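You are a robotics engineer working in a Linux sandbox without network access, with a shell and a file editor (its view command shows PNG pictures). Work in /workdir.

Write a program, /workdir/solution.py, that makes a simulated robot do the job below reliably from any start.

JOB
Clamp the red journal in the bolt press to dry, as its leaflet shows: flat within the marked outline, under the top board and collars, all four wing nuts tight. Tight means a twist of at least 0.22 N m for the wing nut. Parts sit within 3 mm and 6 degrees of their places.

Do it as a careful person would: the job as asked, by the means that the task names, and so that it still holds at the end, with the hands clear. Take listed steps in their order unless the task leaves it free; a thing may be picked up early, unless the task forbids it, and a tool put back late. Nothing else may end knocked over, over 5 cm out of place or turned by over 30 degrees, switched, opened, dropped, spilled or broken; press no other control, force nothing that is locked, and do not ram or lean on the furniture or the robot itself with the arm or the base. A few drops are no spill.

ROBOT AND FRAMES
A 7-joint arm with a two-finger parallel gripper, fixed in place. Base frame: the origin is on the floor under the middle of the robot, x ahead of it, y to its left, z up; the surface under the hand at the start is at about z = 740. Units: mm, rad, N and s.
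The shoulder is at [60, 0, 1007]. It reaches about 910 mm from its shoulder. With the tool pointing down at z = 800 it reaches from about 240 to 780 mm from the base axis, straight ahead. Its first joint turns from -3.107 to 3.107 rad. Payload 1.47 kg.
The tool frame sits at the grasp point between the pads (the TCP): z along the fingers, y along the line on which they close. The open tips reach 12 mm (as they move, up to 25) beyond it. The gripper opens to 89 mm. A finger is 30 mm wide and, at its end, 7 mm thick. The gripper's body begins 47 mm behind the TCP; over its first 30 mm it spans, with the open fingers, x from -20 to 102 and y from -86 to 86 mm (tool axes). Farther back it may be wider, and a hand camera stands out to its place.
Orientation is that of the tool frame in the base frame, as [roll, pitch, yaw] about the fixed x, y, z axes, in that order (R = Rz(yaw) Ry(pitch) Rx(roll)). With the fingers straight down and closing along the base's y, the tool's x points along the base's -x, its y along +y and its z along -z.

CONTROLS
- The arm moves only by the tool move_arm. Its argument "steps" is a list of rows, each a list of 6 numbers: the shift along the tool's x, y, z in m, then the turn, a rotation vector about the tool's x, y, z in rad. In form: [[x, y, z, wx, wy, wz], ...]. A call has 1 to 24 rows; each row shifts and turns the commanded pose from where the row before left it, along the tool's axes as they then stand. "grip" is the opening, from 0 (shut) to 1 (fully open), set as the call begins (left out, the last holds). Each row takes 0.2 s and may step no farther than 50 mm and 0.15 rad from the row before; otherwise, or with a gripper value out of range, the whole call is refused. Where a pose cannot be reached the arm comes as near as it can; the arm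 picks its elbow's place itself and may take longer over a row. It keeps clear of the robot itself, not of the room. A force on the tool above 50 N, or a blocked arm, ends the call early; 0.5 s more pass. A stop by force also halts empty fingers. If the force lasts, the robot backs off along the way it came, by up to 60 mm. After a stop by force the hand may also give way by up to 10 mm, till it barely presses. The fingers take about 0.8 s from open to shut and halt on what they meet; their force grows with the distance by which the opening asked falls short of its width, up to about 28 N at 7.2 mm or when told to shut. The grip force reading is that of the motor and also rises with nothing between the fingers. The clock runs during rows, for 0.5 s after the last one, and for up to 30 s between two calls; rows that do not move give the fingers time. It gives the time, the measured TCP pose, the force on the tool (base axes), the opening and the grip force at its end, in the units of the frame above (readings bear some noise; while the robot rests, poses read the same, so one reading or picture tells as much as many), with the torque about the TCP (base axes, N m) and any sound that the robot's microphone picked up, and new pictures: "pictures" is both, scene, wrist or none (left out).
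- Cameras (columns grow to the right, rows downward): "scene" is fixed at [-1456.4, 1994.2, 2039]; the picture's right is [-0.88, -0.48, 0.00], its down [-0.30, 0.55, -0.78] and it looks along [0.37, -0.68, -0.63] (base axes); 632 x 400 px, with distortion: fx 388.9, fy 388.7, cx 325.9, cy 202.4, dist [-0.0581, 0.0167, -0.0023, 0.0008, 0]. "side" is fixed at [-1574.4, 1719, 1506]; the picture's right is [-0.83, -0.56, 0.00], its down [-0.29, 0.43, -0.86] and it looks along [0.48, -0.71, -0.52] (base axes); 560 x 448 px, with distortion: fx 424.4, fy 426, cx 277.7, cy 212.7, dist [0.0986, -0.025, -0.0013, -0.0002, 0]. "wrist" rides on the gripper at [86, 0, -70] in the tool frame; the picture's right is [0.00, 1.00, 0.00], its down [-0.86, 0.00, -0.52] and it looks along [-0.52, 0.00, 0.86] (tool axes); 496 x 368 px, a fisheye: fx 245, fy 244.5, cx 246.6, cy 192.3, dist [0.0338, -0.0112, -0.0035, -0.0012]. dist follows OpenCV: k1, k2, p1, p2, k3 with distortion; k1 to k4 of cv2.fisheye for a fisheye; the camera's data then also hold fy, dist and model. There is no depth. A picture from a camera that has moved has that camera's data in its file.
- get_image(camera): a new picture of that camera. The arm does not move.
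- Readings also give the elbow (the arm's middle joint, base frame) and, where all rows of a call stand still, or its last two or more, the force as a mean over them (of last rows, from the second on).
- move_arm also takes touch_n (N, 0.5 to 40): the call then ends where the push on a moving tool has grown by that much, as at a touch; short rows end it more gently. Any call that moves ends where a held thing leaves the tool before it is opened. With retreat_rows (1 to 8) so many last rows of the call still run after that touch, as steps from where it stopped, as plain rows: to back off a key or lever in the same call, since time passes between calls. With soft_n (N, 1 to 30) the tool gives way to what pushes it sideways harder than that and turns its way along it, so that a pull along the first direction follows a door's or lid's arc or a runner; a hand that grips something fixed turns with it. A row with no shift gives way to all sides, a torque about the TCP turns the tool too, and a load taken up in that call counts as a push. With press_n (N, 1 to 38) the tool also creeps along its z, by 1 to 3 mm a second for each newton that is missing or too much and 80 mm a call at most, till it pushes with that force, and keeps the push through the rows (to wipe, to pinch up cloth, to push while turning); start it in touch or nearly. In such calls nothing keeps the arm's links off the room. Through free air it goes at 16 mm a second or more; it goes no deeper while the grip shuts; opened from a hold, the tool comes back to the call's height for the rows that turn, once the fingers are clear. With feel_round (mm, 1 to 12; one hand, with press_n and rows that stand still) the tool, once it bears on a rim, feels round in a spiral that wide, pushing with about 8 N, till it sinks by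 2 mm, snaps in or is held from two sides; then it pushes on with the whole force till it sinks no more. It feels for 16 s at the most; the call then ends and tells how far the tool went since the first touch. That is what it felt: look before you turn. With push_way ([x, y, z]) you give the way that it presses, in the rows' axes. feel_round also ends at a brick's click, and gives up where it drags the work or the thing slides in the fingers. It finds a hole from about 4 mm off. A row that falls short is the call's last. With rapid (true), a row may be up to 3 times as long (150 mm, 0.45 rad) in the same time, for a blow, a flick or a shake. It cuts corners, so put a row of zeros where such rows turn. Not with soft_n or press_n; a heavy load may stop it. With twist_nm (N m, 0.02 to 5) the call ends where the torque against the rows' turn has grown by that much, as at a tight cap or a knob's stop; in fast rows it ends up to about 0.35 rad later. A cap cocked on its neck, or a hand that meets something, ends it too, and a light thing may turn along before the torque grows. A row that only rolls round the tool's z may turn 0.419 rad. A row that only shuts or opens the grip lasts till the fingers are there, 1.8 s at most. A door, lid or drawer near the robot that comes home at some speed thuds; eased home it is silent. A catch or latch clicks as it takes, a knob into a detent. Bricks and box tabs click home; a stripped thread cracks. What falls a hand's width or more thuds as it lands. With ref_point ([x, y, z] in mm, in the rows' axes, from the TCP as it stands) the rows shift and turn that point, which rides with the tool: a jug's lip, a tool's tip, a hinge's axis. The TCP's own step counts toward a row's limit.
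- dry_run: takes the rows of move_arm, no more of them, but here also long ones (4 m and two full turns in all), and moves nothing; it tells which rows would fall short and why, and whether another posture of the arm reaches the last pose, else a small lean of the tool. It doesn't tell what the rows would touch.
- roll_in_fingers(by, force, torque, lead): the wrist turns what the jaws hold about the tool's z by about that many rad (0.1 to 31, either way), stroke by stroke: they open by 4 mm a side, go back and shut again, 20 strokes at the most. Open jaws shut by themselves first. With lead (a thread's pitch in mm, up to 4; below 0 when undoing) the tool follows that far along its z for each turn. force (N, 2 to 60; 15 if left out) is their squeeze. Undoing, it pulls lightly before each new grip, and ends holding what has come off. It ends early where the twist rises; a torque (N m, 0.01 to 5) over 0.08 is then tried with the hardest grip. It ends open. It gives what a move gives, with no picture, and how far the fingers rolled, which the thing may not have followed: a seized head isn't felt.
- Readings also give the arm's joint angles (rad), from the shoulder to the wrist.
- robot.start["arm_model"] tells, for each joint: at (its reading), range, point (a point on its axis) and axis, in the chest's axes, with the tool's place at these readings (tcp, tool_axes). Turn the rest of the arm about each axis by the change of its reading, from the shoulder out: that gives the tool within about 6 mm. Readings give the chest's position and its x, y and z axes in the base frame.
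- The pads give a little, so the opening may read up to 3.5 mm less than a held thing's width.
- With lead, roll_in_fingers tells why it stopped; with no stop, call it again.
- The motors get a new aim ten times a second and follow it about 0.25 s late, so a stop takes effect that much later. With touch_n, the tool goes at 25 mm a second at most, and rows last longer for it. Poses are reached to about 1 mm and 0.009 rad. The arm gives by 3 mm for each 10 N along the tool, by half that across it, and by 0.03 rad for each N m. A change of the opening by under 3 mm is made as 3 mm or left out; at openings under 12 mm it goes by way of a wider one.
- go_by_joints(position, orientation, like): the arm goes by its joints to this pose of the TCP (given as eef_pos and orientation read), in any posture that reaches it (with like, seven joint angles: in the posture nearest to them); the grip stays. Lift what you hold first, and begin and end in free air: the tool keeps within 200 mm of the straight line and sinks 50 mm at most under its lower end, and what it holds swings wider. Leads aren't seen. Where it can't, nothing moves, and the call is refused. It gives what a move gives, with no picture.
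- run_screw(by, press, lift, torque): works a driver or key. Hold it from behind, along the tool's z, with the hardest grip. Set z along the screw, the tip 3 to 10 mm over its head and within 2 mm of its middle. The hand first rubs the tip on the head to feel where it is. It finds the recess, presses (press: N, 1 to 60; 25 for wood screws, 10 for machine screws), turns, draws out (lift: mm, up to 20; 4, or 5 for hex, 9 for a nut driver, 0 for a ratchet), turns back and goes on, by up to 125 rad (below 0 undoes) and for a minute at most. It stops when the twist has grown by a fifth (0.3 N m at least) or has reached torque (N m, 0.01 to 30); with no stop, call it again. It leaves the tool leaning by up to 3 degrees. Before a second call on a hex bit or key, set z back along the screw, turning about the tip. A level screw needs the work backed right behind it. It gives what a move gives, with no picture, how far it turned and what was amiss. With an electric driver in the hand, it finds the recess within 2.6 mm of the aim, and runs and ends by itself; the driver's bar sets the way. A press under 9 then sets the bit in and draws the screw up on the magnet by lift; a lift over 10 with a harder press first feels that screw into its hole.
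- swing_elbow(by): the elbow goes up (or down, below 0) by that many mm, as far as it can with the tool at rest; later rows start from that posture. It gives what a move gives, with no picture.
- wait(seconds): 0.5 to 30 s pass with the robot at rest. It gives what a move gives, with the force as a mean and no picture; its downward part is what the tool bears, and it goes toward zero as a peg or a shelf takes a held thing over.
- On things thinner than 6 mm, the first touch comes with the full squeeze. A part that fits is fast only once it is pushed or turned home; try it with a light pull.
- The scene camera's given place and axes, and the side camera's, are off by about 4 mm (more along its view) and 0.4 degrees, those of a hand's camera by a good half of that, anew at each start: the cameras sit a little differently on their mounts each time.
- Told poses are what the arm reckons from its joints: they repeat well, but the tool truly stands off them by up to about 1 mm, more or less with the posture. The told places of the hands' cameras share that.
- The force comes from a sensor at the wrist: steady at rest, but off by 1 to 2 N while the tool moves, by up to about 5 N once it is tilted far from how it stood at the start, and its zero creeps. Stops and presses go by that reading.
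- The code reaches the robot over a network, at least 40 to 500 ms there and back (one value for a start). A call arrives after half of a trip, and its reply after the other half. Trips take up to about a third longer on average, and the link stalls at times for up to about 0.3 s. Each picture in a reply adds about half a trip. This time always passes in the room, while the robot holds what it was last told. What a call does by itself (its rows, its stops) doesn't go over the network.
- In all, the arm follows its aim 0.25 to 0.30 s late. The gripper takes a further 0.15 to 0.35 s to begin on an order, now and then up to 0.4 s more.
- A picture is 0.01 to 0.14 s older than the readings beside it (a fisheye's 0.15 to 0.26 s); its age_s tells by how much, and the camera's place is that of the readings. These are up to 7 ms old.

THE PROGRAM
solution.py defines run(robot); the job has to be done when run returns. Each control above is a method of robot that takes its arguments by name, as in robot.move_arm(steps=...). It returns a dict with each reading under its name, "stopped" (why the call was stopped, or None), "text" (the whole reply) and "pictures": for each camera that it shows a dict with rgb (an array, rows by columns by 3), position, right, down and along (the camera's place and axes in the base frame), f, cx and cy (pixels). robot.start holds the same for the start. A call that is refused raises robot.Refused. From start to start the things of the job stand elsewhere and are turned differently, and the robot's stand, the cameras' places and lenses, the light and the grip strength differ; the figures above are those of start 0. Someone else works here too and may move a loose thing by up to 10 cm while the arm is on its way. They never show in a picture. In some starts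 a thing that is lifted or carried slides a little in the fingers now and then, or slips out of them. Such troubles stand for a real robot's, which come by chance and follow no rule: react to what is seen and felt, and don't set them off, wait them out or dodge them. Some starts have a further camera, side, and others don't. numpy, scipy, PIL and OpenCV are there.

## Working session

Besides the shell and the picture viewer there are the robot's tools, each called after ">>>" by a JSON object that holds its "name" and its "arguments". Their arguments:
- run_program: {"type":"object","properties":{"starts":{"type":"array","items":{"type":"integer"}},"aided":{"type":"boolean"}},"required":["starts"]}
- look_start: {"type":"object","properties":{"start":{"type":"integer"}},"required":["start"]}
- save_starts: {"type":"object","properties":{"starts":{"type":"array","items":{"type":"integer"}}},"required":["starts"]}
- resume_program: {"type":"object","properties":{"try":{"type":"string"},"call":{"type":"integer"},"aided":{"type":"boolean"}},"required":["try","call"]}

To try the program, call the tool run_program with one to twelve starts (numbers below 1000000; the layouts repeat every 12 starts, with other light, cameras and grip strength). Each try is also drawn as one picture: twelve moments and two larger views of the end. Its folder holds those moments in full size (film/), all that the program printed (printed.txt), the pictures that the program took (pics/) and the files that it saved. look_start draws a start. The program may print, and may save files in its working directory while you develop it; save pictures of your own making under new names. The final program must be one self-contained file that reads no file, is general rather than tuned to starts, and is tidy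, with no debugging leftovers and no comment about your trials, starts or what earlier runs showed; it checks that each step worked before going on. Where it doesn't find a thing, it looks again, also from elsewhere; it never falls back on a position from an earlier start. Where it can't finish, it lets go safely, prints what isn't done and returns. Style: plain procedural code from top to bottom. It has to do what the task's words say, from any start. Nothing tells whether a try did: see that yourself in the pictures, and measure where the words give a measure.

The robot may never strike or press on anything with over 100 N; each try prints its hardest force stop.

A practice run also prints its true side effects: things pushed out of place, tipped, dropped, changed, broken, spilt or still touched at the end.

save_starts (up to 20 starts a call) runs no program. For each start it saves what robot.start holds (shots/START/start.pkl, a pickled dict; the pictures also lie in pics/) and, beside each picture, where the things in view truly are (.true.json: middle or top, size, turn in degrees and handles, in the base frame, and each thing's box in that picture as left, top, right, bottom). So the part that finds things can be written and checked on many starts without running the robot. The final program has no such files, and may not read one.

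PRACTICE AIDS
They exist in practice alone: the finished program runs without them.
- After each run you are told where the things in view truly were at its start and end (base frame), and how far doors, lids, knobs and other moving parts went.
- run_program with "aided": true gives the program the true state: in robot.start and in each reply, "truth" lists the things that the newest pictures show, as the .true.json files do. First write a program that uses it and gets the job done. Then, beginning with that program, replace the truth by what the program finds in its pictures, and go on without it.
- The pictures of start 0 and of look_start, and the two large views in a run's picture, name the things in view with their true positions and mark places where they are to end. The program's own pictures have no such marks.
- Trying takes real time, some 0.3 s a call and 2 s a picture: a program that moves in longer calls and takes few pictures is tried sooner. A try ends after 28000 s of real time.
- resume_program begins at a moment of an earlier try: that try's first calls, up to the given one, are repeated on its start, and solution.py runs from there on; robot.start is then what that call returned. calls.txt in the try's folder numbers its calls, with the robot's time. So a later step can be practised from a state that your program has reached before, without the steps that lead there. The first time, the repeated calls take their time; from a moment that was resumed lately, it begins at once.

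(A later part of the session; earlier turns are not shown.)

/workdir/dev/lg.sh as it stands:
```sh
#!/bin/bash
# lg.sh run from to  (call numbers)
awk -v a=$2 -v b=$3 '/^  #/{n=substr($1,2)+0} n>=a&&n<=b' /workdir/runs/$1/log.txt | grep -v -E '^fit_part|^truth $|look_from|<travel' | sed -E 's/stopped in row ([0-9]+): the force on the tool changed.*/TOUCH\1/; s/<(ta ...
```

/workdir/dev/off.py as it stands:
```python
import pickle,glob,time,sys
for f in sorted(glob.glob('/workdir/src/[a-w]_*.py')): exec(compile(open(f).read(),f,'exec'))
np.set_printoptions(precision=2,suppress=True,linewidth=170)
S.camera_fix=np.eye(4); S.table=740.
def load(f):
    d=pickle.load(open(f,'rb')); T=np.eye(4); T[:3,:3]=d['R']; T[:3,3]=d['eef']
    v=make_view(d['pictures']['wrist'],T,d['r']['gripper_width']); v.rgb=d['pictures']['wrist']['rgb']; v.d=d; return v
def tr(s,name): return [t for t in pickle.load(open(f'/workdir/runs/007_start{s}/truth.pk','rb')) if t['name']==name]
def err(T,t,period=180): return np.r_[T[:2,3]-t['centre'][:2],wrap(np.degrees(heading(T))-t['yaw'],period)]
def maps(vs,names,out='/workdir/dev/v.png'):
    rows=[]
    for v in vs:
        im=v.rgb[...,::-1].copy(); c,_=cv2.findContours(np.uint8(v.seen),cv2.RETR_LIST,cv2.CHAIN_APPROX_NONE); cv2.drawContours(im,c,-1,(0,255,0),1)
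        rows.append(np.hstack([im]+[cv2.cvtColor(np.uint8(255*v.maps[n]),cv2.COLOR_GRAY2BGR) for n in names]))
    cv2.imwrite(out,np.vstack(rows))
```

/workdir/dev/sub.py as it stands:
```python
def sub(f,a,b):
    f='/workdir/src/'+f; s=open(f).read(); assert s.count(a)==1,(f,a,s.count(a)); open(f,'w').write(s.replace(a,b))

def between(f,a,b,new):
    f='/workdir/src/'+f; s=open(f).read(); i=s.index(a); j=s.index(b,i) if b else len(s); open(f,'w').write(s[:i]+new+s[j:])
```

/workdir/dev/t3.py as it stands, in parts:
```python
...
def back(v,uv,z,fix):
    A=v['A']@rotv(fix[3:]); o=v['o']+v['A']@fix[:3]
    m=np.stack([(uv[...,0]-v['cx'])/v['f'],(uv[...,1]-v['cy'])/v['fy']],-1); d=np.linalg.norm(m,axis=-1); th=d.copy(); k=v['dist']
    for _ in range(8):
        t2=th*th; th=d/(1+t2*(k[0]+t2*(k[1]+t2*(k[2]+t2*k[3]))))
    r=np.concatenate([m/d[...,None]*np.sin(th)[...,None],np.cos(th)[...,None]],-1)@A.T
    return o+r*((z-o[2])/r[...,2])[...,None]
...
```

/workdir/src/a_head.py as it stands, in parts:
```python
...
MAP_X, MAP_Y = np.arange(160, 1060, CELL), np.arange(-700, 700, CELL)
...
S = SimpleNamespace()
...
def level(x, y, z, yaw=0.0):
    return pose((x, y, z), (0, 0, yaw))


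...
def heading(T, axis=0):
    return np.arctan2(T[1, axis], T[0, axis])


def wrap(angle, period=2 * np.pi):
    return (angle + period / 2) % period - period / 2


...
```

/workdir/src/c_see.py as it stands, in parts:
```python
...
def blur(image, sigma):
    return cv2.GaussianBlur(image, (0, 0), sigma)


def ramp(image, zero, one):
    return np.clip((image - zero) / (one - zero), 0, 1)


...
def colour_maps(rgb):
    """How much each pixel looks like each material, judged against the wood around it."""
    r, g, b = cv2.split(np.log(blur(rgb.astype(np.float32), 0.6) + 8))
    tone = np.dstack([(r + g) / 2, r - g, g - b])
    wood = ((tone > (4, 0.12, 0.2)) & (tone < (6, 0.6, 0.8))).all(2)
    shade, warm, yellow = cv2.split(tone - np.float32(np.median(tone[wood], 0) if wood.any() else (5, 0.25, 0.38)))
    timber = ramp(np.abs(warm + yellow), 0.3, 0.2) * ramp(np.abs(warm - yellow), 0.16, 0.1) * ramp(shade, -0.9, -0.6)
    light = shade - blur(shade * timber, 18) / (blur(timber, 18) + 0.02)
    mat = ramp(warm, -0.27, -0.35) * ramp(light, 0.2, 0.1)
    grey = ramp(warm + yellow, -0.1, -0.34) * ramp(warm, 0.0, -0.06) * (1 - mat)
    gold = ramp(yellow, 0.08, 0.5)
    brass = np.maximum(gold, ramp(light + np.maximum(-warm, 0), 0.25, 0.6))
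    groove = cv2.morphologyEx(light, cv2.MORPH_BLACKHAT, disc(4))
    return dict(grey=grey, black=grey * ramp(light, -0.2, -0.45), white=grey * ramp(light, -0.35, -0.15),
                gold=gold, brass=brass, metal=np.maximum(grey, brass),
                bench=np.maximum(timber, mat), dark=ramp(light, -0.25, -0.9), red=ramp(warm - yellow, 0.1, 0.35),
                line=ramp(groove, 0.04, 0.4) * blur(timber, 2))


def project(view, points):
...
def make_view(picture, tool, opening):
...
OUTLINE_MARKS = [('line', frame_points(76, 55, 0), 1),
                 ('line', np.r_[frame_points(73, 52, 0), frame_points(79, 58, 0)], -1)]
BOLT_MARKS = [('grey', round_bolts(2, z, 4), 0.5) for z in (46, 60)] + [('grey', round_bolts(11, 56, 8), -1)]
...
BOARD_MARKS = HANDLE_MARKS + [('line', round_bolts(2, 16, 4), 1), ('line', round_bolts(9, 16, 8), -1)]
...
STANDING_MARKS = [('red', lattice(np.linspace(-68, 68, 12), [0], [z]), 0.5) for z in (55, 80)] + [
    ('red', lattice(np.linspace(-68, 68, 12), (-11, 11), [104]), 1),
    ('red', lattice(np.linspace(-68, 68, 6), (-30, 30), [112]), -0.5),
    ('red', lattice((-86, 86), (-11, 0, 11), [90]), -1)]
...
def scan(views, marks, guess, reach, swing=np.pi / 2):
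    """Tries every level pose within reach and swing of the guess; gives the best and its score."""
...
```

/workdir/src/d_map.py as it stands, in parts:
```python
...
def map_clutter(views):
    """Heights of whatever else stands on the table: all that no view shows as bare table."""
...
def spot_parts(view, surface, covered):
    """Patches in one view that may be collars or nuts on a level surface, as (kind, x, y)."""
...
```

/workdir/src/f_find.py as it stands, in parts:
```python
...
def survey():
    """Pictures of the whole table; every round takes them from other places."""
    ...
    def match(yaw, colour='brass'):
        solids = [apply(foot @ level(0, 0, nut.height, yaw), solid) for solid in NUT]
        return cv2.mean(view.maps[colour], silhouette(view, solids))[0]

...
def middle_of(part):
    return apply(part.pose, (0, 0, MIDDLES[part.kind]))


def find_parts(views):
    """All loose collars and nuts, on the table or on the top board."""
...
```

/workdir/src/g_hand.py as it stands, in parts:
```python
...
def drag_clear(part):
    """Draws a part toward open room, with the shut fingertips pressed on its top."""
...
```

```bash
cd /workdir; cp -r src src_old2; cat > dev/reg.py <<'E'
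# reg.py srcdir gain runs-glob : first-survey regression with extra gain
import sys,pickle,glob,time
src,gain=sys.argv[1],float(sys.argv[2])
for f in sorted(glob.glob(f'/workdir/{src}/[a-w]_*.py')): exec(compile(open(f).read(),f,'exec'))
np.set_printoptions(precision=1,suppress=True,linewidth=170)
def load(f,g):
    d=pickle.load(open(f,'rb')); T=np.eye(4); T[:3,:3]=d['R']; T[:3,3]=d['eef']
    p=dict(d['pictures']['wrist']); p['rgb']=np.uint8(np.clip(p['rgb']*g,0,255))
    v=make_view(p,T,d['r']['gripper_width']); v.rgb=p['rgb']; v.d=d; return v
def err(T,t,period=180): return np.r_[T[:2,3]-t['centre'][:2],wrap(np.degrees(heading(T))-t['yaw'],period)]
for d in sorted(sum((glob.glob('/workdir/runs/'+g) for g in sys.argv[3:]),[])):
    fs=sorted(glob.glob(d+'/v*survey.pkl'))[:6]
    S.camera_fix=np.eye(4); S.table=740.; S.board_on=S.journal_in=False; S.collars=set(); S.nuts={}
    g=1.0
    if gain>0:
        G=np.median([np.percentile(pickle.load(open(f,'rb'))['pictures']['wrist']['rgb'][...,1],60) for f in fs]); g=gain/G
    vs=[load(f,g) for f in fs]; T={}
    for v in vs:
        for t in v.d['truth']:
            if 'centre' in t: T[t['name'],*[round(c/8) for c in t['centre']]]=t
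    by=lambda n:[t for k,t in T.items() if k[0]==n]
    out=[]
    for marks,z,n in ((BOLT_MARKS+OUTLINE_MARKS,774,'bolt press'),(STANDING_MARKS,748,'red journal'),(BOARD_MARKS,740,'top board')):
        p,sc=scan(vs,marks,level(560,-40,z),460); e=min((err(p,t) for t in by(n)),key=np.linalg.norm); out.append(f'{n[-5:]} {sc:.2f} {np.abs(e).max():.0f}')
        if n=='bolt press': S.press=p
    parts=find_parts(vs); true=by('black collar')+by('wing nut')
    D=np.array([[np.hypot(*(middle_of(p)[:2]-t['centre'][:2]))+100*(p.kind not in t['name']) for t in true] for p in parts])
    print(d[-12:],f'g{g:.2f}',' | '.join(out),'| parts',len(parts),'missed',[(t['name'][:1],*t['centre'][:2]) for t,m in zip(true,D.min(0)) if m>10],'false',[(p.kind[0],*middle_of(p)[:2].round()) for p,m in zip(parts,D.min(1)) if m>10],'clutter',int((map_clutter(vs)[(MAP_X>300)&(MAP_X<800)][:,abs(MAP_Y)<450]>0).sum()*4/1000),flush=True)
E
python3 - <<'E'
exec(open('/workdir/dev/sub.py').read())
sub('c_see.py','''    r, g, b = cv2.split(np.log(blur(rgb.astype(np.float32), 0.6) + 8))
    tone = np.dstack([(r + g) / 2, r - g, g - b])
    wood = ((tone > (4, 0.12, 0.2)) & (tone < (6, 0.6, 0.8))).all(2)
    shade, warm, yellow = cv2.split(tone - np.float32(np.median(tone[wood], 0) if wood.any() else (5, 0.25, 0.38)))
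''','''    smooth = blur(rgb.astype(np.float32), 0.6)
    r, g, b = cv2.split(np.log(smooth + 8))
    tone, glare = np.dstack([(r + g) / 2, r - g, g - b]), ramp(smooth[..., 0], 245, 252)
    wood = ((tone > (4, 0.12, 0.2)) & (tone < (6, 0.6, 0.8))).all(2) & (glare < 1)
    shade, warm, yellow = cv2.split(tone - np.float32(np.median(tone[wood], 0) if wood.any() else (5, 0.25, 0.38)))
    pale = np.maximum(-warm, 0)
    # In glare the red is cut off; there a pixel may be as warm as it is yellow.
    warm += glare * np.maximum(np.minimum(yellow, 0) - warm, 0)
''')
sub('c_see.py','ramp(light + np.maximum(-warm, 0), 0.25, 0.6)','ramp(light + pale, 0.25, 0.6)')
E
cat dev/sub.py
(python3 dev/reg.py src_old2 0 '020_start12[0-5]' > /tmp/r1.txt &  python3 dev/reg.py src 0 '020_start12[0-5]' > /tmp/r2.txt; wait); cat /tmp/r1.txt; echo; cat /tmp/r2.txt
(python3 dev/reg.py src_old2 205 '020_start12[0-5]' > /tmp/r1.txt &  python3 dev/reg.py src 205 '020_start12[0-5]' > /tmp/r2.txt; wait); cat /tmp/r1.txt; echo; cat /tmp/r2.txt
```

```text
def sub(f,a,b):
    f='/workdir/src/'+f; s=open(f).read(); assert s.count(a)==1,(f,a,s.count(a)); open(f,'w').write(s.replace(a,b))

def between(f,a,b,new):
    f='/workdir/src/'+f; s=open(f).read(); i=s.index(a); j=s.index(b,i) if b else len(s); open(f,'w').write(s[:i]+new+s[j:])
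020_start120 g1.00 press 0.90 6 | urnal 1.35 4 | board 3.50 8 | parts 8 missed [] false [] clutter 30
020_start121 g1.00 press 0.76 1 | urnal 1.38 4 | board 3.32 2 | parts 8 missed [] false [] clutter 18
020_start122 g1.00 press 0.60 1 | urnal 1.10 1 | board 2.27 414 | parts 8 missed [] false [] clutter 31
020_start123 g1.00 press 0.86 1 | urnal 1.23 4 | board 3.47 2 | parts 8 missed [] false [] clutter 46
020_start124 g1.00 press 0.55 3 | urnal 1.13 7 | board 3.14 5 | parts 8 missed [] false [] clutter 42
020_start125 g1.00 press 0.65 0 | urnal 1.14 3 | board 3.45 4 | parts 8 missed [] false [] clutter 25

020_start120 g1.00 press 0.90 6 | urnal 1.35 4 | board 3.50 8 | parts 8 missed [] false [] clutter 30
020_start121 g1.00 press 0.76 1 | urnal 1.38 4 | board 3.32 2 | parts 8 missed [] false [] clutter 18
020_start122 g1.00 press 0.68 1 | urnal 1.08 3 | board 2.84 2 | parts 9 missed [] false [('c', np.float64(243.0), np.float64(-64.0))] clutter 27
020_start123 g1.00 press 0.86 1 | urnal 1.23 4 | board 3.47 2 | parts 8 missed [] false [] clutter 46
020_start124 g1.00 press 0.55 3 | urnal 1.13 7 | board 3.14 5 | parts 8 missed [] false [] clutter 42
020_start125 g1.00 press 0.65 0 | urnal 1.14 3 | board 3.45 4 | parts 8 missed [] false [] clutter 25
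020_start120 g1.55 press 0.74 6 | urnal 1.42 4 | board 3.11 8 | parts 8 missed [] false [] clutter 30
020_start121 g1.55 press 0.71 3 | urnal 1.41 4 | board 2.26 2 | parts 8 missed [] false [] clutter 18
020_start122 g1.02 press 0.59 1 | urnal 1.11 1 | board 2.24 416 | parts 8 missed [] false [] clutter 31
020_start123 g1.58 press 0.75 1 | urnal 1.32 4 | board 2.51 1 | parts 8 missed [] false [] clutter 46
020_start124 g1.50 press 0.51 3 | urnal 1.15 7 | board 2.23 391 | parts 8 missed [] false [] clutter 43
020_start125 g1.54 press 0.54 2 | urnal 1.18 3 | board 2.09 426 | parts 8 missed [] false [] clutter 25

020_start120 g1.55 press 0.78 6 | urnal 1.33 4 | board 3.41 8 | parts 8 missed [] false [] clutter 29
020_start121 g1.55 press 0.74 3 | urnal 1.32 4 | board 2.87 2 | parts 9 missed [] false [('c', np.float64(239.0), np.float64(69.0))] clutter 12
020_start122 g1.02 press 0.67 1 | urnal 1.07 3 | board 2.69 2 | parts 8 missed [] false [] clutter 27
020_start123 g1.58 press 0.79 1 | urnal 1.18 4 | board 3.18 1 | parts 8 missed [] false [] clutter 44
020_start124 g1.50 press 0.54 3 | urnal 1.12 7 | board 2.88 5 | parts 8 missed [] false [] clutter 42
020_start125 g1.54 press 0.53 2 | urnal 1.08 3 | board 2.69 6 | parts 8 missed [] false [] clutter 24
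```

```bash
cd /workdir; cat > dev/t35.py <<'E'
exec(open('/workdir/dev/off.py').read())
fs=sorted(glob.glob(f'/workdir/runs/020_start122/v*survey.pkl'))
vs=[load(f) for f in fs[:6]]
for i,v in enumerate(vs):
    print(i,[s for s in spot_parts(v,740,np.zeros(v.seen.shape,np.uint8)) if s[1]<300], project(v,[243,-64,748]))
maps([vs[0]],['black','bench'])
E
python3 dev/t35.py
```

```text
0 [('collar', np.float64(239.34615384615384), np.float64(-70.84615384615381))] [283.09 237.04]
1 [] [381.36 275.17]
2 [] [335.87 400.76]
3 [] [277.75 386.47]
4 [] [199.25 394.77]
5 [] [156.64 267.98]
```

View /workdir/dev/v.png

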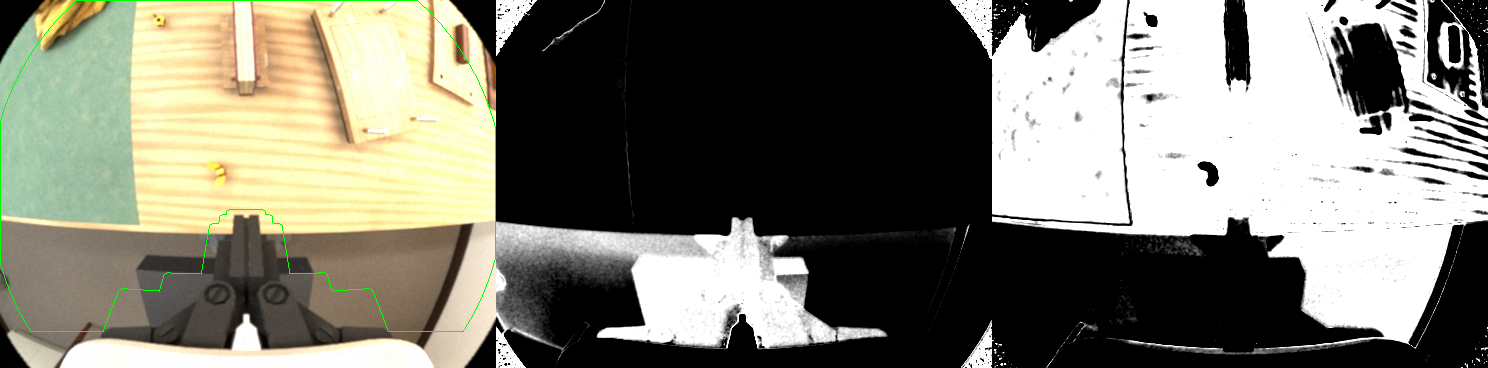

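```bash
cd /workdir; python3 - <<'E'
exec(open('/workdir/dev/sub.py').read())
between('c_see.py','def colour_maps(rgb):','    timber = ','''def tones(rgb):
    """Each pixel's shade, warmth and yellowness against those of the wood, and how far its red is cut off by glare."""
    smooth = blur(rgb.astype(np.float32), 0.6)
    r, g, b = cv2.split(np.log(smooth + 8))
    tone, glare = np.dstack([(r + g) / 2, r - g, g - b]), ramp(smooth[..., 0], 245, 252)
    wood = ((tone > (4, 0, 0.2)) & (tone < (6, 0.6, 0.8))).all(2) & (r - g + glare > 0.12)
    usual = np.median(tone[wood], 0) if wood.any() else np.array([5.2, 0.22, 0.36])
    sound = wood & (glare < 1) & (tone[..., 0] > usual[0] - 0.3)
    if sound.any():
        usual[1:] = np.median(tone[sound], 0)[1:]
    return *cv2.split(np.float32(tone - usual)), glare


def colour_maps(rgb):
    """How much each pixel looks like each material, judged against the wood around it."""
    shade, warm, yellow, glare = tones(rgb)
    pale = np.maximum(-warm, 0)
    # Where the red is cut off, a pixel may be as warm as it is yellow.
    warm += glare * np.maximum(np.minimum(yellow, 0) - warm, 0)
''')
E
cat > dev/t35.py <<'E'
exec(open('/workdir/dev/off.py').read())
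fs=sorted(glob.glob(f'/workdir/runs/020_start122/v*survey.pkl'))
vs=[load(f) for f in fs[:6]]
maps([vs[0],vs[4],vs[3]],['grey','brass','bench'])
E
python3 dev/t35.py
```

```text
(no output)
```

View /workdir/dev/v.png

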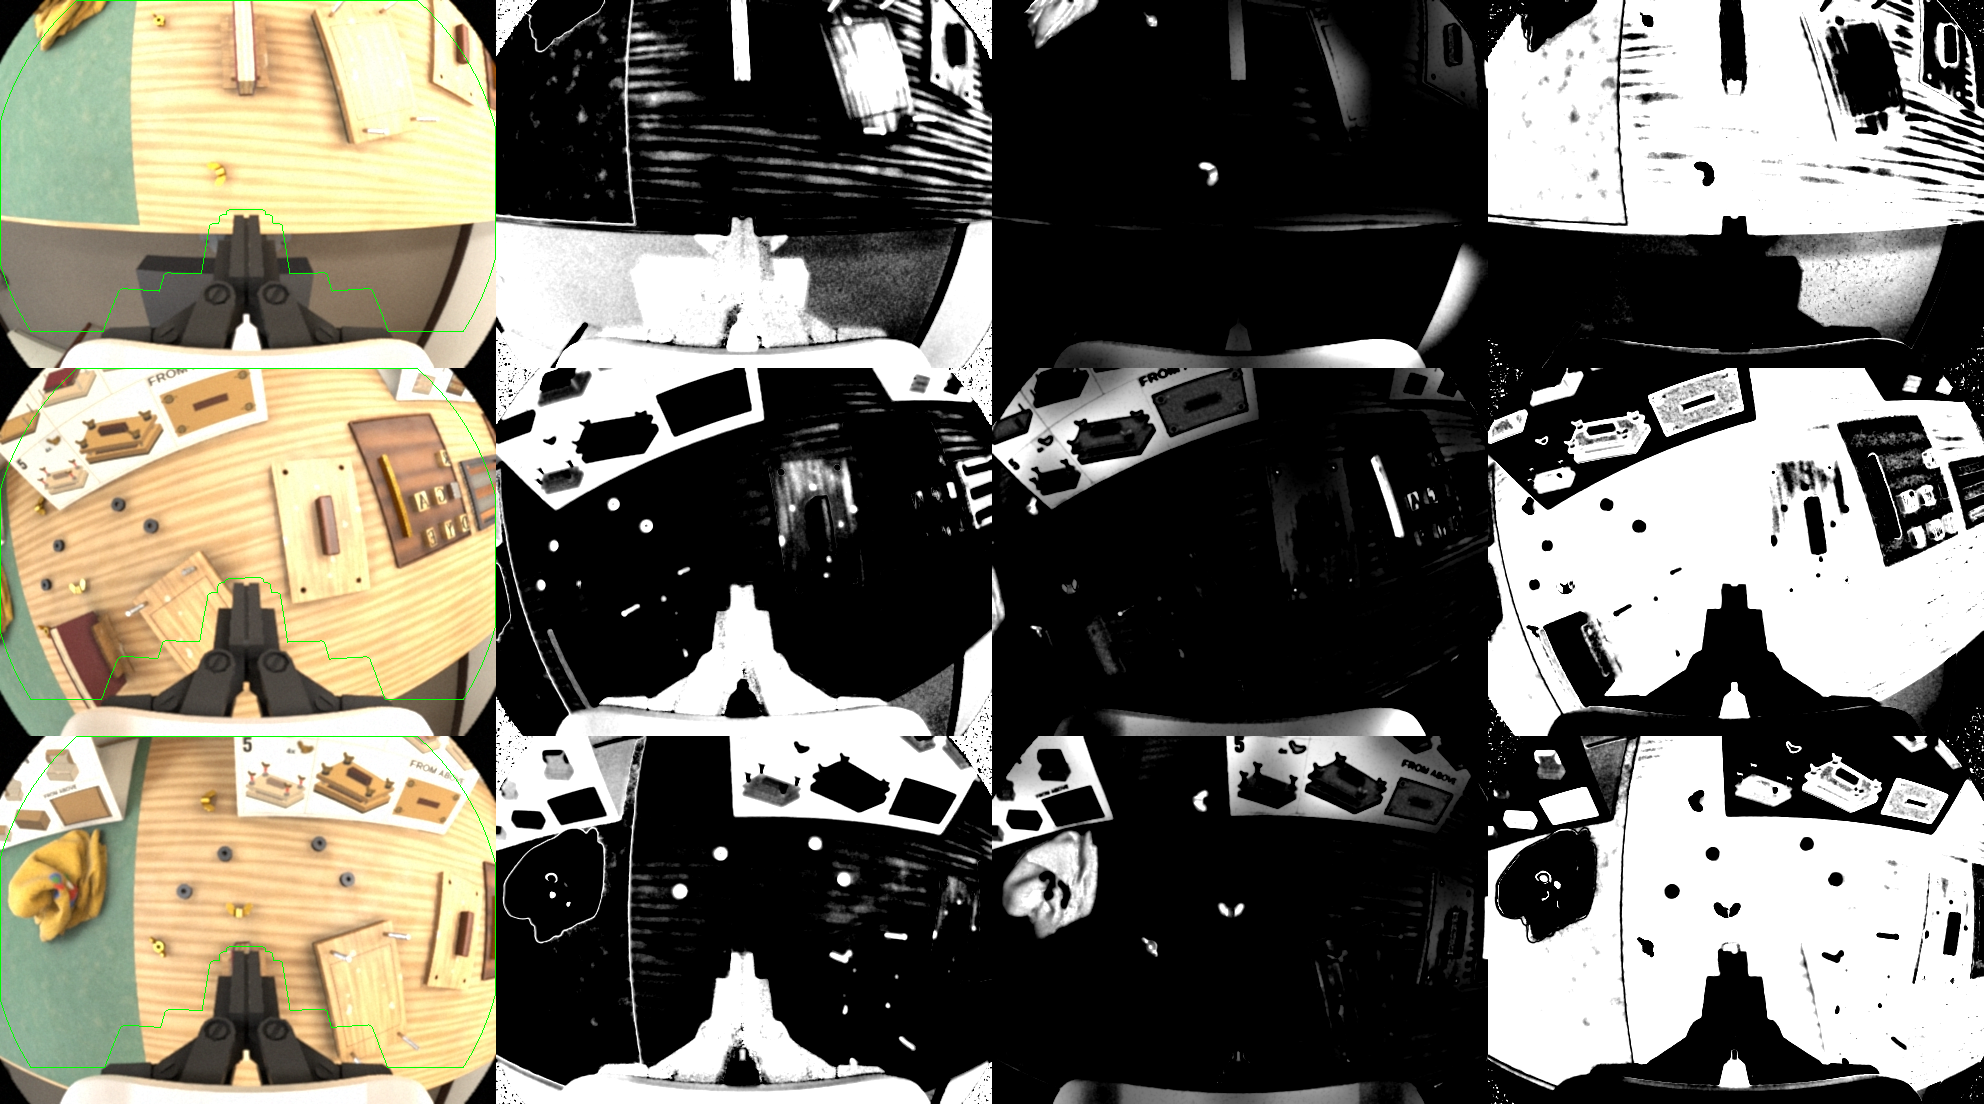

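```bash
cd /workdir; python3 - <<'E'
exec(open('/workdir/dev/sub.py').read())
between('c_see.py','def tones(rgb):','    timber = ','''def tones(smooth):
    """Each pixel's shade, warmth and yellowness against those of the wood."""
    r, g, b = cv2.split(np.log(smooth + 8))
    tone, glare = np.dstack([(r + g) / 2, r - g, g - b]), smooth[..., 0] > 250
    wood = ((tone > (4, 0, 0.2)) & (tone < (6, 0.6, 0.8))).all(2) & ((r - g > 0.12) | glare)
    usual = np.median(tone[wood], 0) if wood.any() else np.array([5.2, 0.22, 0.36])
    sound = wood & ~glare & (tone[..., 0] > usual[0] - 0.3)
    if sound.any():
        usual[1:] = np.median(tone[sound], 0)[1:]
    return cv2.split(np.float32(tone - usual))


def colour_maps(rgb):
    """How much each pixel looks like each material, judged against the wood around it."""
    smooth = blur(rgb.astype(np.float32), 0.6)
    shade, warm, yellow = tones(smooth)
    pale = np.maximum(-warm, 0)
    # Glare cuts off the red of bright wood, and then its green; what is missing is put back.
    red_cut, green_cut, _ = cv2.split(ramp(smooth, 244, 252))
    yellow += green_cut * ramp(smooth[..., 2], 242, 222) * np.maximum(-yellow, 0)
    warm += red_cut * np.maximum(np.minimum(yellow, 0) / 2 - warm, 0)
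''')
E
python3 dev/t35.py;  (python3 dev/reg.py src 225 '020_start12[0-5]' > /tmp/r1.txt &  python3 dev/reg.py src 205 '020_start12[0-5]' > /tmp/r2.txt; wait); cat /tmp/r1.txt; echo; cat /tmp/r2.txt
```

```text
020_start120 g1.70 press 0.78 6 | urnal 1.36 4 | board 3.36 8 | parts 8 missed [] false [] clutter 27
020_start121 g1.70 press 0.71 1 | urnal 1.35 4 | board 3.01 2 | parts 8 missed [] false [] clutter 10
020_start122 g1.12 press 0.69 1 | urnal 1.10 5 | board 2.75 2 | parts 8 missed [] false [] clutter 27
020_start123 g1.74 press 0.76 1 | urnal 1.22 4 | board 3.19 2 | parts 8 missed [] false [] clutter 40
020_start124 g1.65 press 0.56 3 | urnal 1.14 7 | board 2.88 5 | parts 8 missed [] false [] clutter 32
020_start125 g1.69 press 0.61 0 | urnal 1.10 3 | board 3.03 4 | parts 8 missed [] false [] clutter 21

020_start120 g1.55 press 0.81 6 | urnal 1.37 4 | board 3.49 8 | parts 8 missed [] false [] clutter 29
020_start121 g1.55 press 0.75 3 | urnal 1.35 4 | board 3.16 2 | parts 8 missed [] false [] clutter 16
020_start122 g1.02 press 0.73 1 | urnal 1.11 3 | board 3.14 2 | parts 8 missed [] false [] clutter 27
020_start123 g1.58 press 0.79 1 | urnal 1.22 4 | board 3.32 2 | parts 8 missed [] false [] clutter 31
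020_start124 g1.50 press 0.56 3 | urnal 1.13 7 | board 3.02 5 | parts 8 missed [] false [] clutter 29
020_start125 g1.54 press 0.63 0 | urnal 1.11 3 | board 3.23 4 | parts 8 missed [] false [] clutter 21
```

View /workdir/dev/v.png

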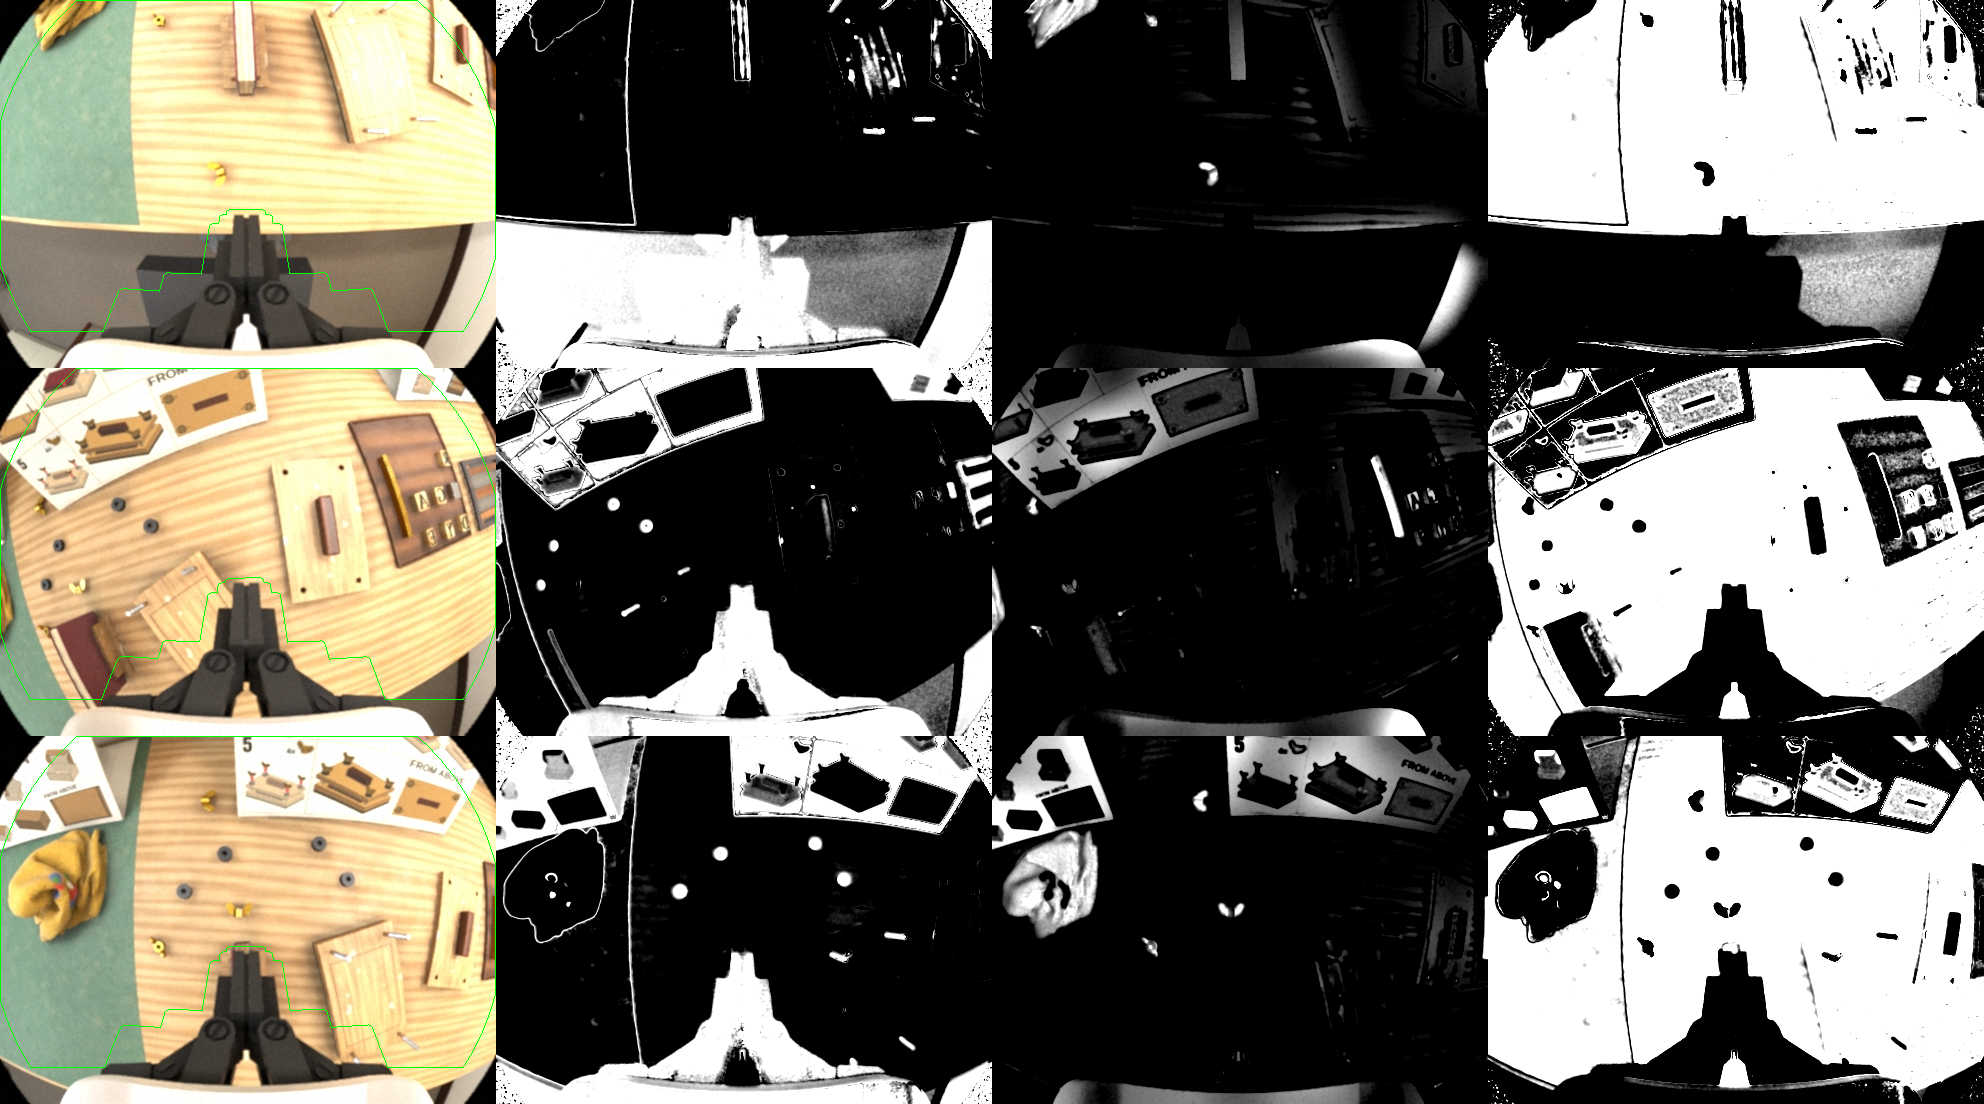

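```bash
cd /workdir; python3 - <<'E'
exec(open('/workdir/dev/sub.py').read())
sub('c_see.py','green_cut * ramp(smooth[..., 2], 242, 222) * np.maximum','green_cut * ramp(yellow, -0.22, -0.15) * np.maximum')
E
cat > dev/t36.py <<'E'
exec(open('/workdir/dev/reg.py').read().split('for d in sorted')[0])
rows=[]
for run in ('020_start121','020_start122','020_start123','020_start124'):
    fs=sorted(glob.glob(f'/workdir/runs/{run}/v*survey.pkl'))[:6]; S.camera_fix=np.eye(4); S.table=740.
    G=np.median([np.percentile(pickle.load(open(f,'rb'))['pictures']['wrist']['rgb'][...,1],60) for f in fs])
    rows.append(np.hstack([cv2.applyColorMap(np.uint8(np.clip(map_clutter([load(f,g/G) for f in fs]),0,255)),cv2.COLORMAP_VIRIDIS)[::-1,::-1] for g in (130,205,225)]))
cv2.imwrite('/workdir/dev/v.png',cv2.resize(np.vstack(rows),None,fx=.6,fy=.6))
E
python3 dev/t36.py src 0 & python3 dev/reg.py src 215 '020_start12[0-5]' ; wait
```

```text
020_start120 g1.62 press 0.81 6 | urnal 1.35 4 | board 3.43 8 | parts 8 missed [] false [] clutter 29
020_start121 g1.63 press 0.75 3 | urnal 1.35 4 | board 3.06 2 | parts 8 missed [] false [] clutter 15
020_start122 g1.07 press 0.70 1 | urnal 1.11 3 | board 2.86 2 | parts 8 missed [] false [] clutter 27
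020_start123 g1.66 press 0.80 1 | urnal 1.23 4 | board 3.26 2 | parts 8 missed [] false [] clutter 43
020_start124 g1.58 press 0.56 3 | urnal 1.14 7 | board 2.95 5 | parts 8 missed [] false [] clutter 42
020_start125 g1.62 press 0.63 0 | urnal 1.12 3 | board 3.11 4 | parts 8 missed [] false [] clutter 25
```

View /workdir/dev/v.png

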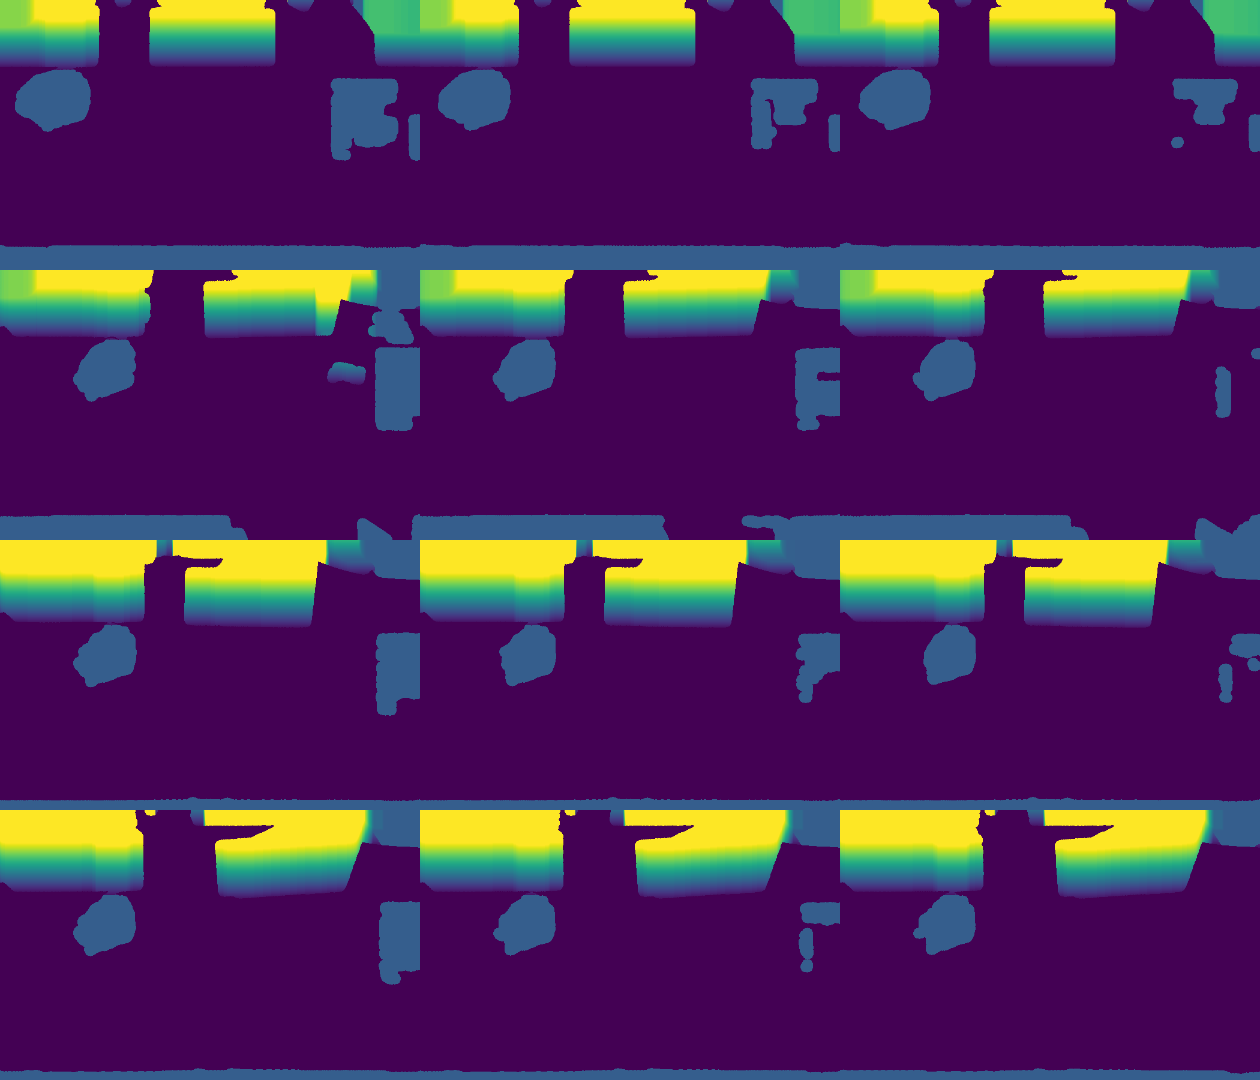

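```bash
cd /workdir; for s in 126:1048:1071 129:1111:1139 131:972:992 128:801:827 120:398:419; do IFS=: read r a b <<< "$s"; echo "== $r"; dev/lg.sh 020_start$r $a $b 330 | grep -v -E "^bolts|^nuts|^find |measure_press" | tail -7; done
```

```text
== 126
  #1068 2066.3 open_to<check_press n1 (grip=0.00) [504.0, 29.3, 965.9] y-3.0 F[-0.2, 0.4, 1.3] Tz0.0 w0.0/23   stops so far: 2, the hardest at 150 N
truth press [570.0, 28.0, 790.0] -92 t0 | journal [570.0, 29.0, 786.0] 88 t180 | board [572.0, 30.0, 820.0] 88 t0 | collar [520.0, -64.0, 820.0] 66 t180 | collar [525.0, 124.0, 820.0] 60 t0 | nut [525.0, 124.0, 844.0] 104 t0
plan_part SETBACK no clear way to grasp the nut
  #1071 2070.5 open_to<drag_clear n1 (grip=0.00) [503.8, 31.8, 922.1] y-1.3 F[0.0, 0.5, 1.5] Tz-0.01 w0.0/23   stops so far: 2, the hardest at 150 N
drag_clear SETBACK no clear way to reach it
start_nut SETBACK no clear way to reach it
work SETBACK no clear way to reach it
== 129
plan_part SETBACK no clear way to grasp the nut
  #1135 1928.8 open_to<drag_clear n1 (grip=0.00) [512.9, -29.6, 923.2] y-61.9 F[0.3, 0.2, 0.5] Tz0.01 w0.0/22  
  #1137 1932.2 go_by_joints<swing_to<<genexpr> n0  [577.0, 25.1, 937.4] y2.9 F[0.3, 0.3, 0.1] Tz0.0 w0.0/23 q[ 0.02  0.03  0.03  2.17  0.01  0.69 -0.01] 
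truth collar [629.0, -21.0, 820.0] 95 t0 | nut [628.0, -21.0, 844.0] 88 t0 | nut [642.0, 28.0, 748.0] 171 t90
drag_clear SETBACK no clear way to reach it
start_nut SETBACK no clear way to reach it
work SETBACK no clear way to reach it
== 131
  #989 1595.4 open_to<check_press n1 (grip=0.00) [475.2, -172.9, 967.5] y0.1 F[-0.5, 0.5, 0.6] Tz-0.04 w0.0/21  
truth press [540.0, -170.0, 790.0] -90 t0 | journal [540.0, -170.0, 786.0] 90 t180 | board [541.0, -171.0, 820.0] -90 t0 | collar [492.0, -264.0, 820.0] -68 t0 | collar [493.0, -76.0, 820.0] 53 t0 | nut [492.0, -76.0, 844.0] 80 t0 | nut [492.0, -264.0, 844.0] 58 t0
plan_part SETBACK no clear way to grasp the nut
  #992 1598.7 open_to<drag_clear n1 (grip=0.00) [475.4, -173.3, 923.0] y0.1 F[-0.6, 0.3, 0.9] Tz-0.03 w0.0/22  
drag_clear SETBACK no clear way to reach it
start_nut SETBACK no clear way to reach it
work SETBACK no clear way to reach it
== 128
plan_part SETBACK no clear way to grasp the nut
  #823 1486.4 open_to<drag_clear n1 (grip=0.00) [403.9, 27.0, 923.5] y-17.3 F[0.9, -0.6, 0.0] Tz0.03 w0.0/23  
  #825 1489.2 go_by_joints<swing_to<<genexpr> n0  [381.8, 9.9, 936.9] y1.5 F[1.4, -0.3, -0.2] Tz0.04 w0.0/22 q[ 0.03 -0.69  0.    2.8  -0.    0.79  0.01] 
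truth press [463.0, 5.0, 790.0] 56 t0 | journal [463.0, 5.0, 786.0] 56 t0 | board [465.0, 5.0, 820.0] -125 t0 | collar [371.0, -45.0, 820.0] 109 t0 | nut [443.0, -17.0, 853.0] -125 t0 | nut [370.0, 12.0, 751.0] 60 t0
drag_clear SETBACK no clear way to reach it
start_nut SETBACK no clear way to reach it
work SETBACK no clear way to reach it
== 120
plan_part SETBACK no clear way to grasp the collar
  #415 686.5 open_to<drag_clear n1 (grip=0.00) [521.7, -27.3, 923.6] y-61.6 F[0.4, -0.2, 0.1] Tz-0.02 w0.0/23  
  #417 689.7 go_by_joints<swing_to<<genexpr> n0  [460.7, -99.2, 937.3] y-14.0 F[0.2, 0.0, 0.3] Tz0.0 w0.0/22 q[-0.22 -0.32 -0.02  2.54 -0.    0.67  0.  ] 
truth press [549.0, -86.0, 790.0] 12 t0 | journal [549.0, -85.0, 786.0] -168 t0 | board [551.0, -85.0, 820.0] -169 t0 | collar [467.0, -151.0, 820.0] 72 t0 | collar [513.0, -92.0, 848.0] -4 t0
drag_clear SETBACK no clear way to reach it
put_collar_on SETBACK no clear way to reach it
work SETBACK no clear way to reach it
```

```bash
cd /workdir; cat > dev/t37.py <<'E'
import glob,re,pickle,numpy as np
for d in sorted(glob.glob('/workdir/runs/020_start*')):
    L=open(d+'/log.txt').read().split('\n'); fs=sorted(glob.glob(d+'/v*drag_clear.pkl'))
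    calls={int(m[1]):l for l in L if (m:=re.match(r'  #(\d+)',l))}
    for a,b in zip(fs,fs[1:]):
        na,nb=int(a.split('/')[-1][1:5]),int(b.split('/')[-1][1:5])
        k=[n for n in range(na,nb) if 'press_n' in calls[n] and 'drag_clear' in calls[n]]
        if nb-na>16 or not k: continue
        P=lambda n:np.array(eval(re.search(r'\[[-\d., ]+\]',calls[n])[0]))
        p0,p1=P(k[0]-1),P(k[0])
        A,B=[[t for t in pickle.load(open(f,'rb'))['truth'] if t['name'] in('wing nut','black collar')] for f in (a,b)]
        t=min(A,key=lambda t:np.hypot(*(t['centre'][:2]-p0[:2]))); others=[u['centre'] for u in A if u is not t]
        u=min([u for u in B if u['name']==t['name'] and u['centre'] not in others],key=lambda u:np.hypot(*(np.array(u['centre'][:2])-t['centre'][:2])))
        print(d[-3:],na,t['name'],t['tilt'],'->',u['tilt'],'hand',(p1-p0).round(),'part',np.subtract(u['centre'],t['centre']))
E
python3 dev/t37.py
```

```text
120 142 black collar 0 -> 0 hand [ 18.  45. -14.] part [-2.  0.  0.]
121 138 black collar 0 -> 0 hand [  1. -50.  -1.] part [  0. -47.   0.]
121 294 wing nut 90 -> 90 hand [-18.  45.  -1.] part [-18.  42.   0.]
121 532 wing nut 90 -> 90 hand [-13.  13.   0.] part [-12.  12.   0.]Traceback (most recent call last):
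  File "/workdir/dev/t37.py", line 7, in <module>
    k=[n for n in range(na,nb) if 'press_n' in calls[n] and 'drag_clear' in calls[n]]
                                               ~~~~~^^^
KeyError: 578
```

```bash
cd /workdir; sed -i "s/if 'press_n' in calls\[n\] and/if n in calls and 'press_n' in calls[n] and/" dev/t37.py; python3 dev/t37.py; dev/lg.sh 020_start120 140 150 230
```

```text
120 142 black collar 0 -> 0 hand [ 18.  45. -14.] part [-2.  0.  0.]
121 138 black collar 0 -> 0 hand [  1. -50.  -1.] part [  0. -47.   0.]
121 294 wing nut 90 -> 90 hand [-18.  45.  -1.] part [-18.  42.   0.]
121 532 wing nut 90 -> 90 hand [-13.  13.   0.] part [-12.  12.   0.]
121 776 wing nut 0 -> 0 hand [13. 32. -0.] part [10. 33.  0.]
121 924 wing nut 0 -> 90 hand [-35. -36. -20.] part [-13. -12.  -3.]
122 260 black collar 0 -> 0 hand [-45.  19.   0.] part [-45.  18.   0.]
122 419 wing nut 90 -> 90 hand [-18.  45.  -0.] part [-17.  46.   0.]
123 109 black collar 0 -> 0 hand [ -6. -16.  -0.] part [ -5. -14.   0.]
123 336 wing nut 90 -> 90 hand [ 1. 49. -1.] part [-1. 47.  0.]
124 111 black collar 0 -> 0 hand [46. 19.  0.] part [45. 19.  0.]
124 414 black collar 90 -> 0 hand [ 45.  18. -15.] part [11.  3. -5.]
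124 448 black collar 0 -> 0 hand [45. 19.  0.] part [45. 19.  0.]
124 488 wing nut 90 -> 90 hand [-7. 17. -0.] part [-3.  9.  0.]
124 907 wing nut 0 -> 0 hand [-25. -26.  -8.] part [-2. -3.  0.]
124 922 wing nut 0 -> 0 hand [-24. -25.  -4.] part [-14. -15.   0.]
125 144 black collar 0 -> 0 hand [-45.  19.  -0.] part [-46.  19.   0.]
125 283 wing nut 90 -> 90 hand [-32.  12.  -0.] part [-32.  16.   0.]
126 863 wing nut 122 -> 0 hand [-46.  19.  -9.] part [-25.   8.   3.]
127 111 black collar 0 -> 0 hand [-48.   0.   0.] part [-48.   0.   0.]
127 246 wing nut 90 -> 90 hand [-32. -13.   0.] part [-32. -14.   0.]
127 692 wing nut 180 -> 180 hand [-8. 17. -0.] part [-6. 18.  0.]
127 834 wing nut 180 -> 180 hand [-18. -45.  -0.] part [-17. -44.   0.]
128 133 black collar 0 -> 0 hand [-48.  -0.  -0.] part [-49.  -1.   0.]
128 298 wing nut 90 -> 90 hand [46. 19. -3.] part [34. 13.  0.]
129 425 wing nut 90 -> 90 hand [ 25.  25. -10.] part [0. 5. 0.]
130 143 black collar 0 -> 0 hand [-45.  18.  -0.] part [-45.  19.   0.]
131 105 black collar 0 -> 0 hand [ 19. -45.  -0.] part [ 18. -46.   0.]
131 250 wing nut 90 -> 90 hand [-48.  -0.  -0.] part [-46.   2.   0.]
131 706 wing nut 90 -> 90 hand [ 8. 17. -0.] part [ 7. 15.  0.]
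  #140 230.8 go_by_joints<swing_to<<genexpr> n0  [332.5, -71.3, 937.0] y40.5 F[0.3, 0.0, -0.1] Tz0.01 w0.0/23 q[-0.42 -0.76  0.01  2.8   0.27  1.01 -1.26] 
truth collar [380.0, -33.0, 746.0] -26 t0
  #144 241.3 feel_to<drag_clear n24 (touch_n=3) [386.0, -20.6, 782.5] y67.2 F[0.0, -0.1, 0.0] Tz0.0 w0.0/23  
  #145 242.6 feel_to<drag_clear n7 (touch_n=3) [386.2, -20.6, 778.8] y67.2 F[0.0, 0.3, 0.1] Tz0.01 w0.0/23  TOUCH4
  #146 243.6 feel_to<drag_clear n6 (touch_n=3) [386.3, -20.6, 778.8] y67.2 F[-0.8, 0.2, 1.4] Tz-0.01 w0.0/23  TOUCH2
  #147 247.7 drag_clear<take_part<put_collar_on n17 (press_n=4) [404.6, 24.4, 764.5] y67.3 F[-1.1, -1.4, 3.3] Tz0.01 w0.0/23  
  #148 248.8 move_to<drag_clear n2  [405.1, 25.3, 819.2] y67.2 F[0.1, 0.1, -0.1] Tz0.0 w0.0/22  
truth collar [378.0, -33.0, 746.0] -22 t0 | collar [365.0, 69.0, 746.0] 100 t0
drag_clear SETBACK the collar isn't where it was
put_collar_on SETBACK the collar isn't where it was
work SETBACK the collar isn't where it was
```

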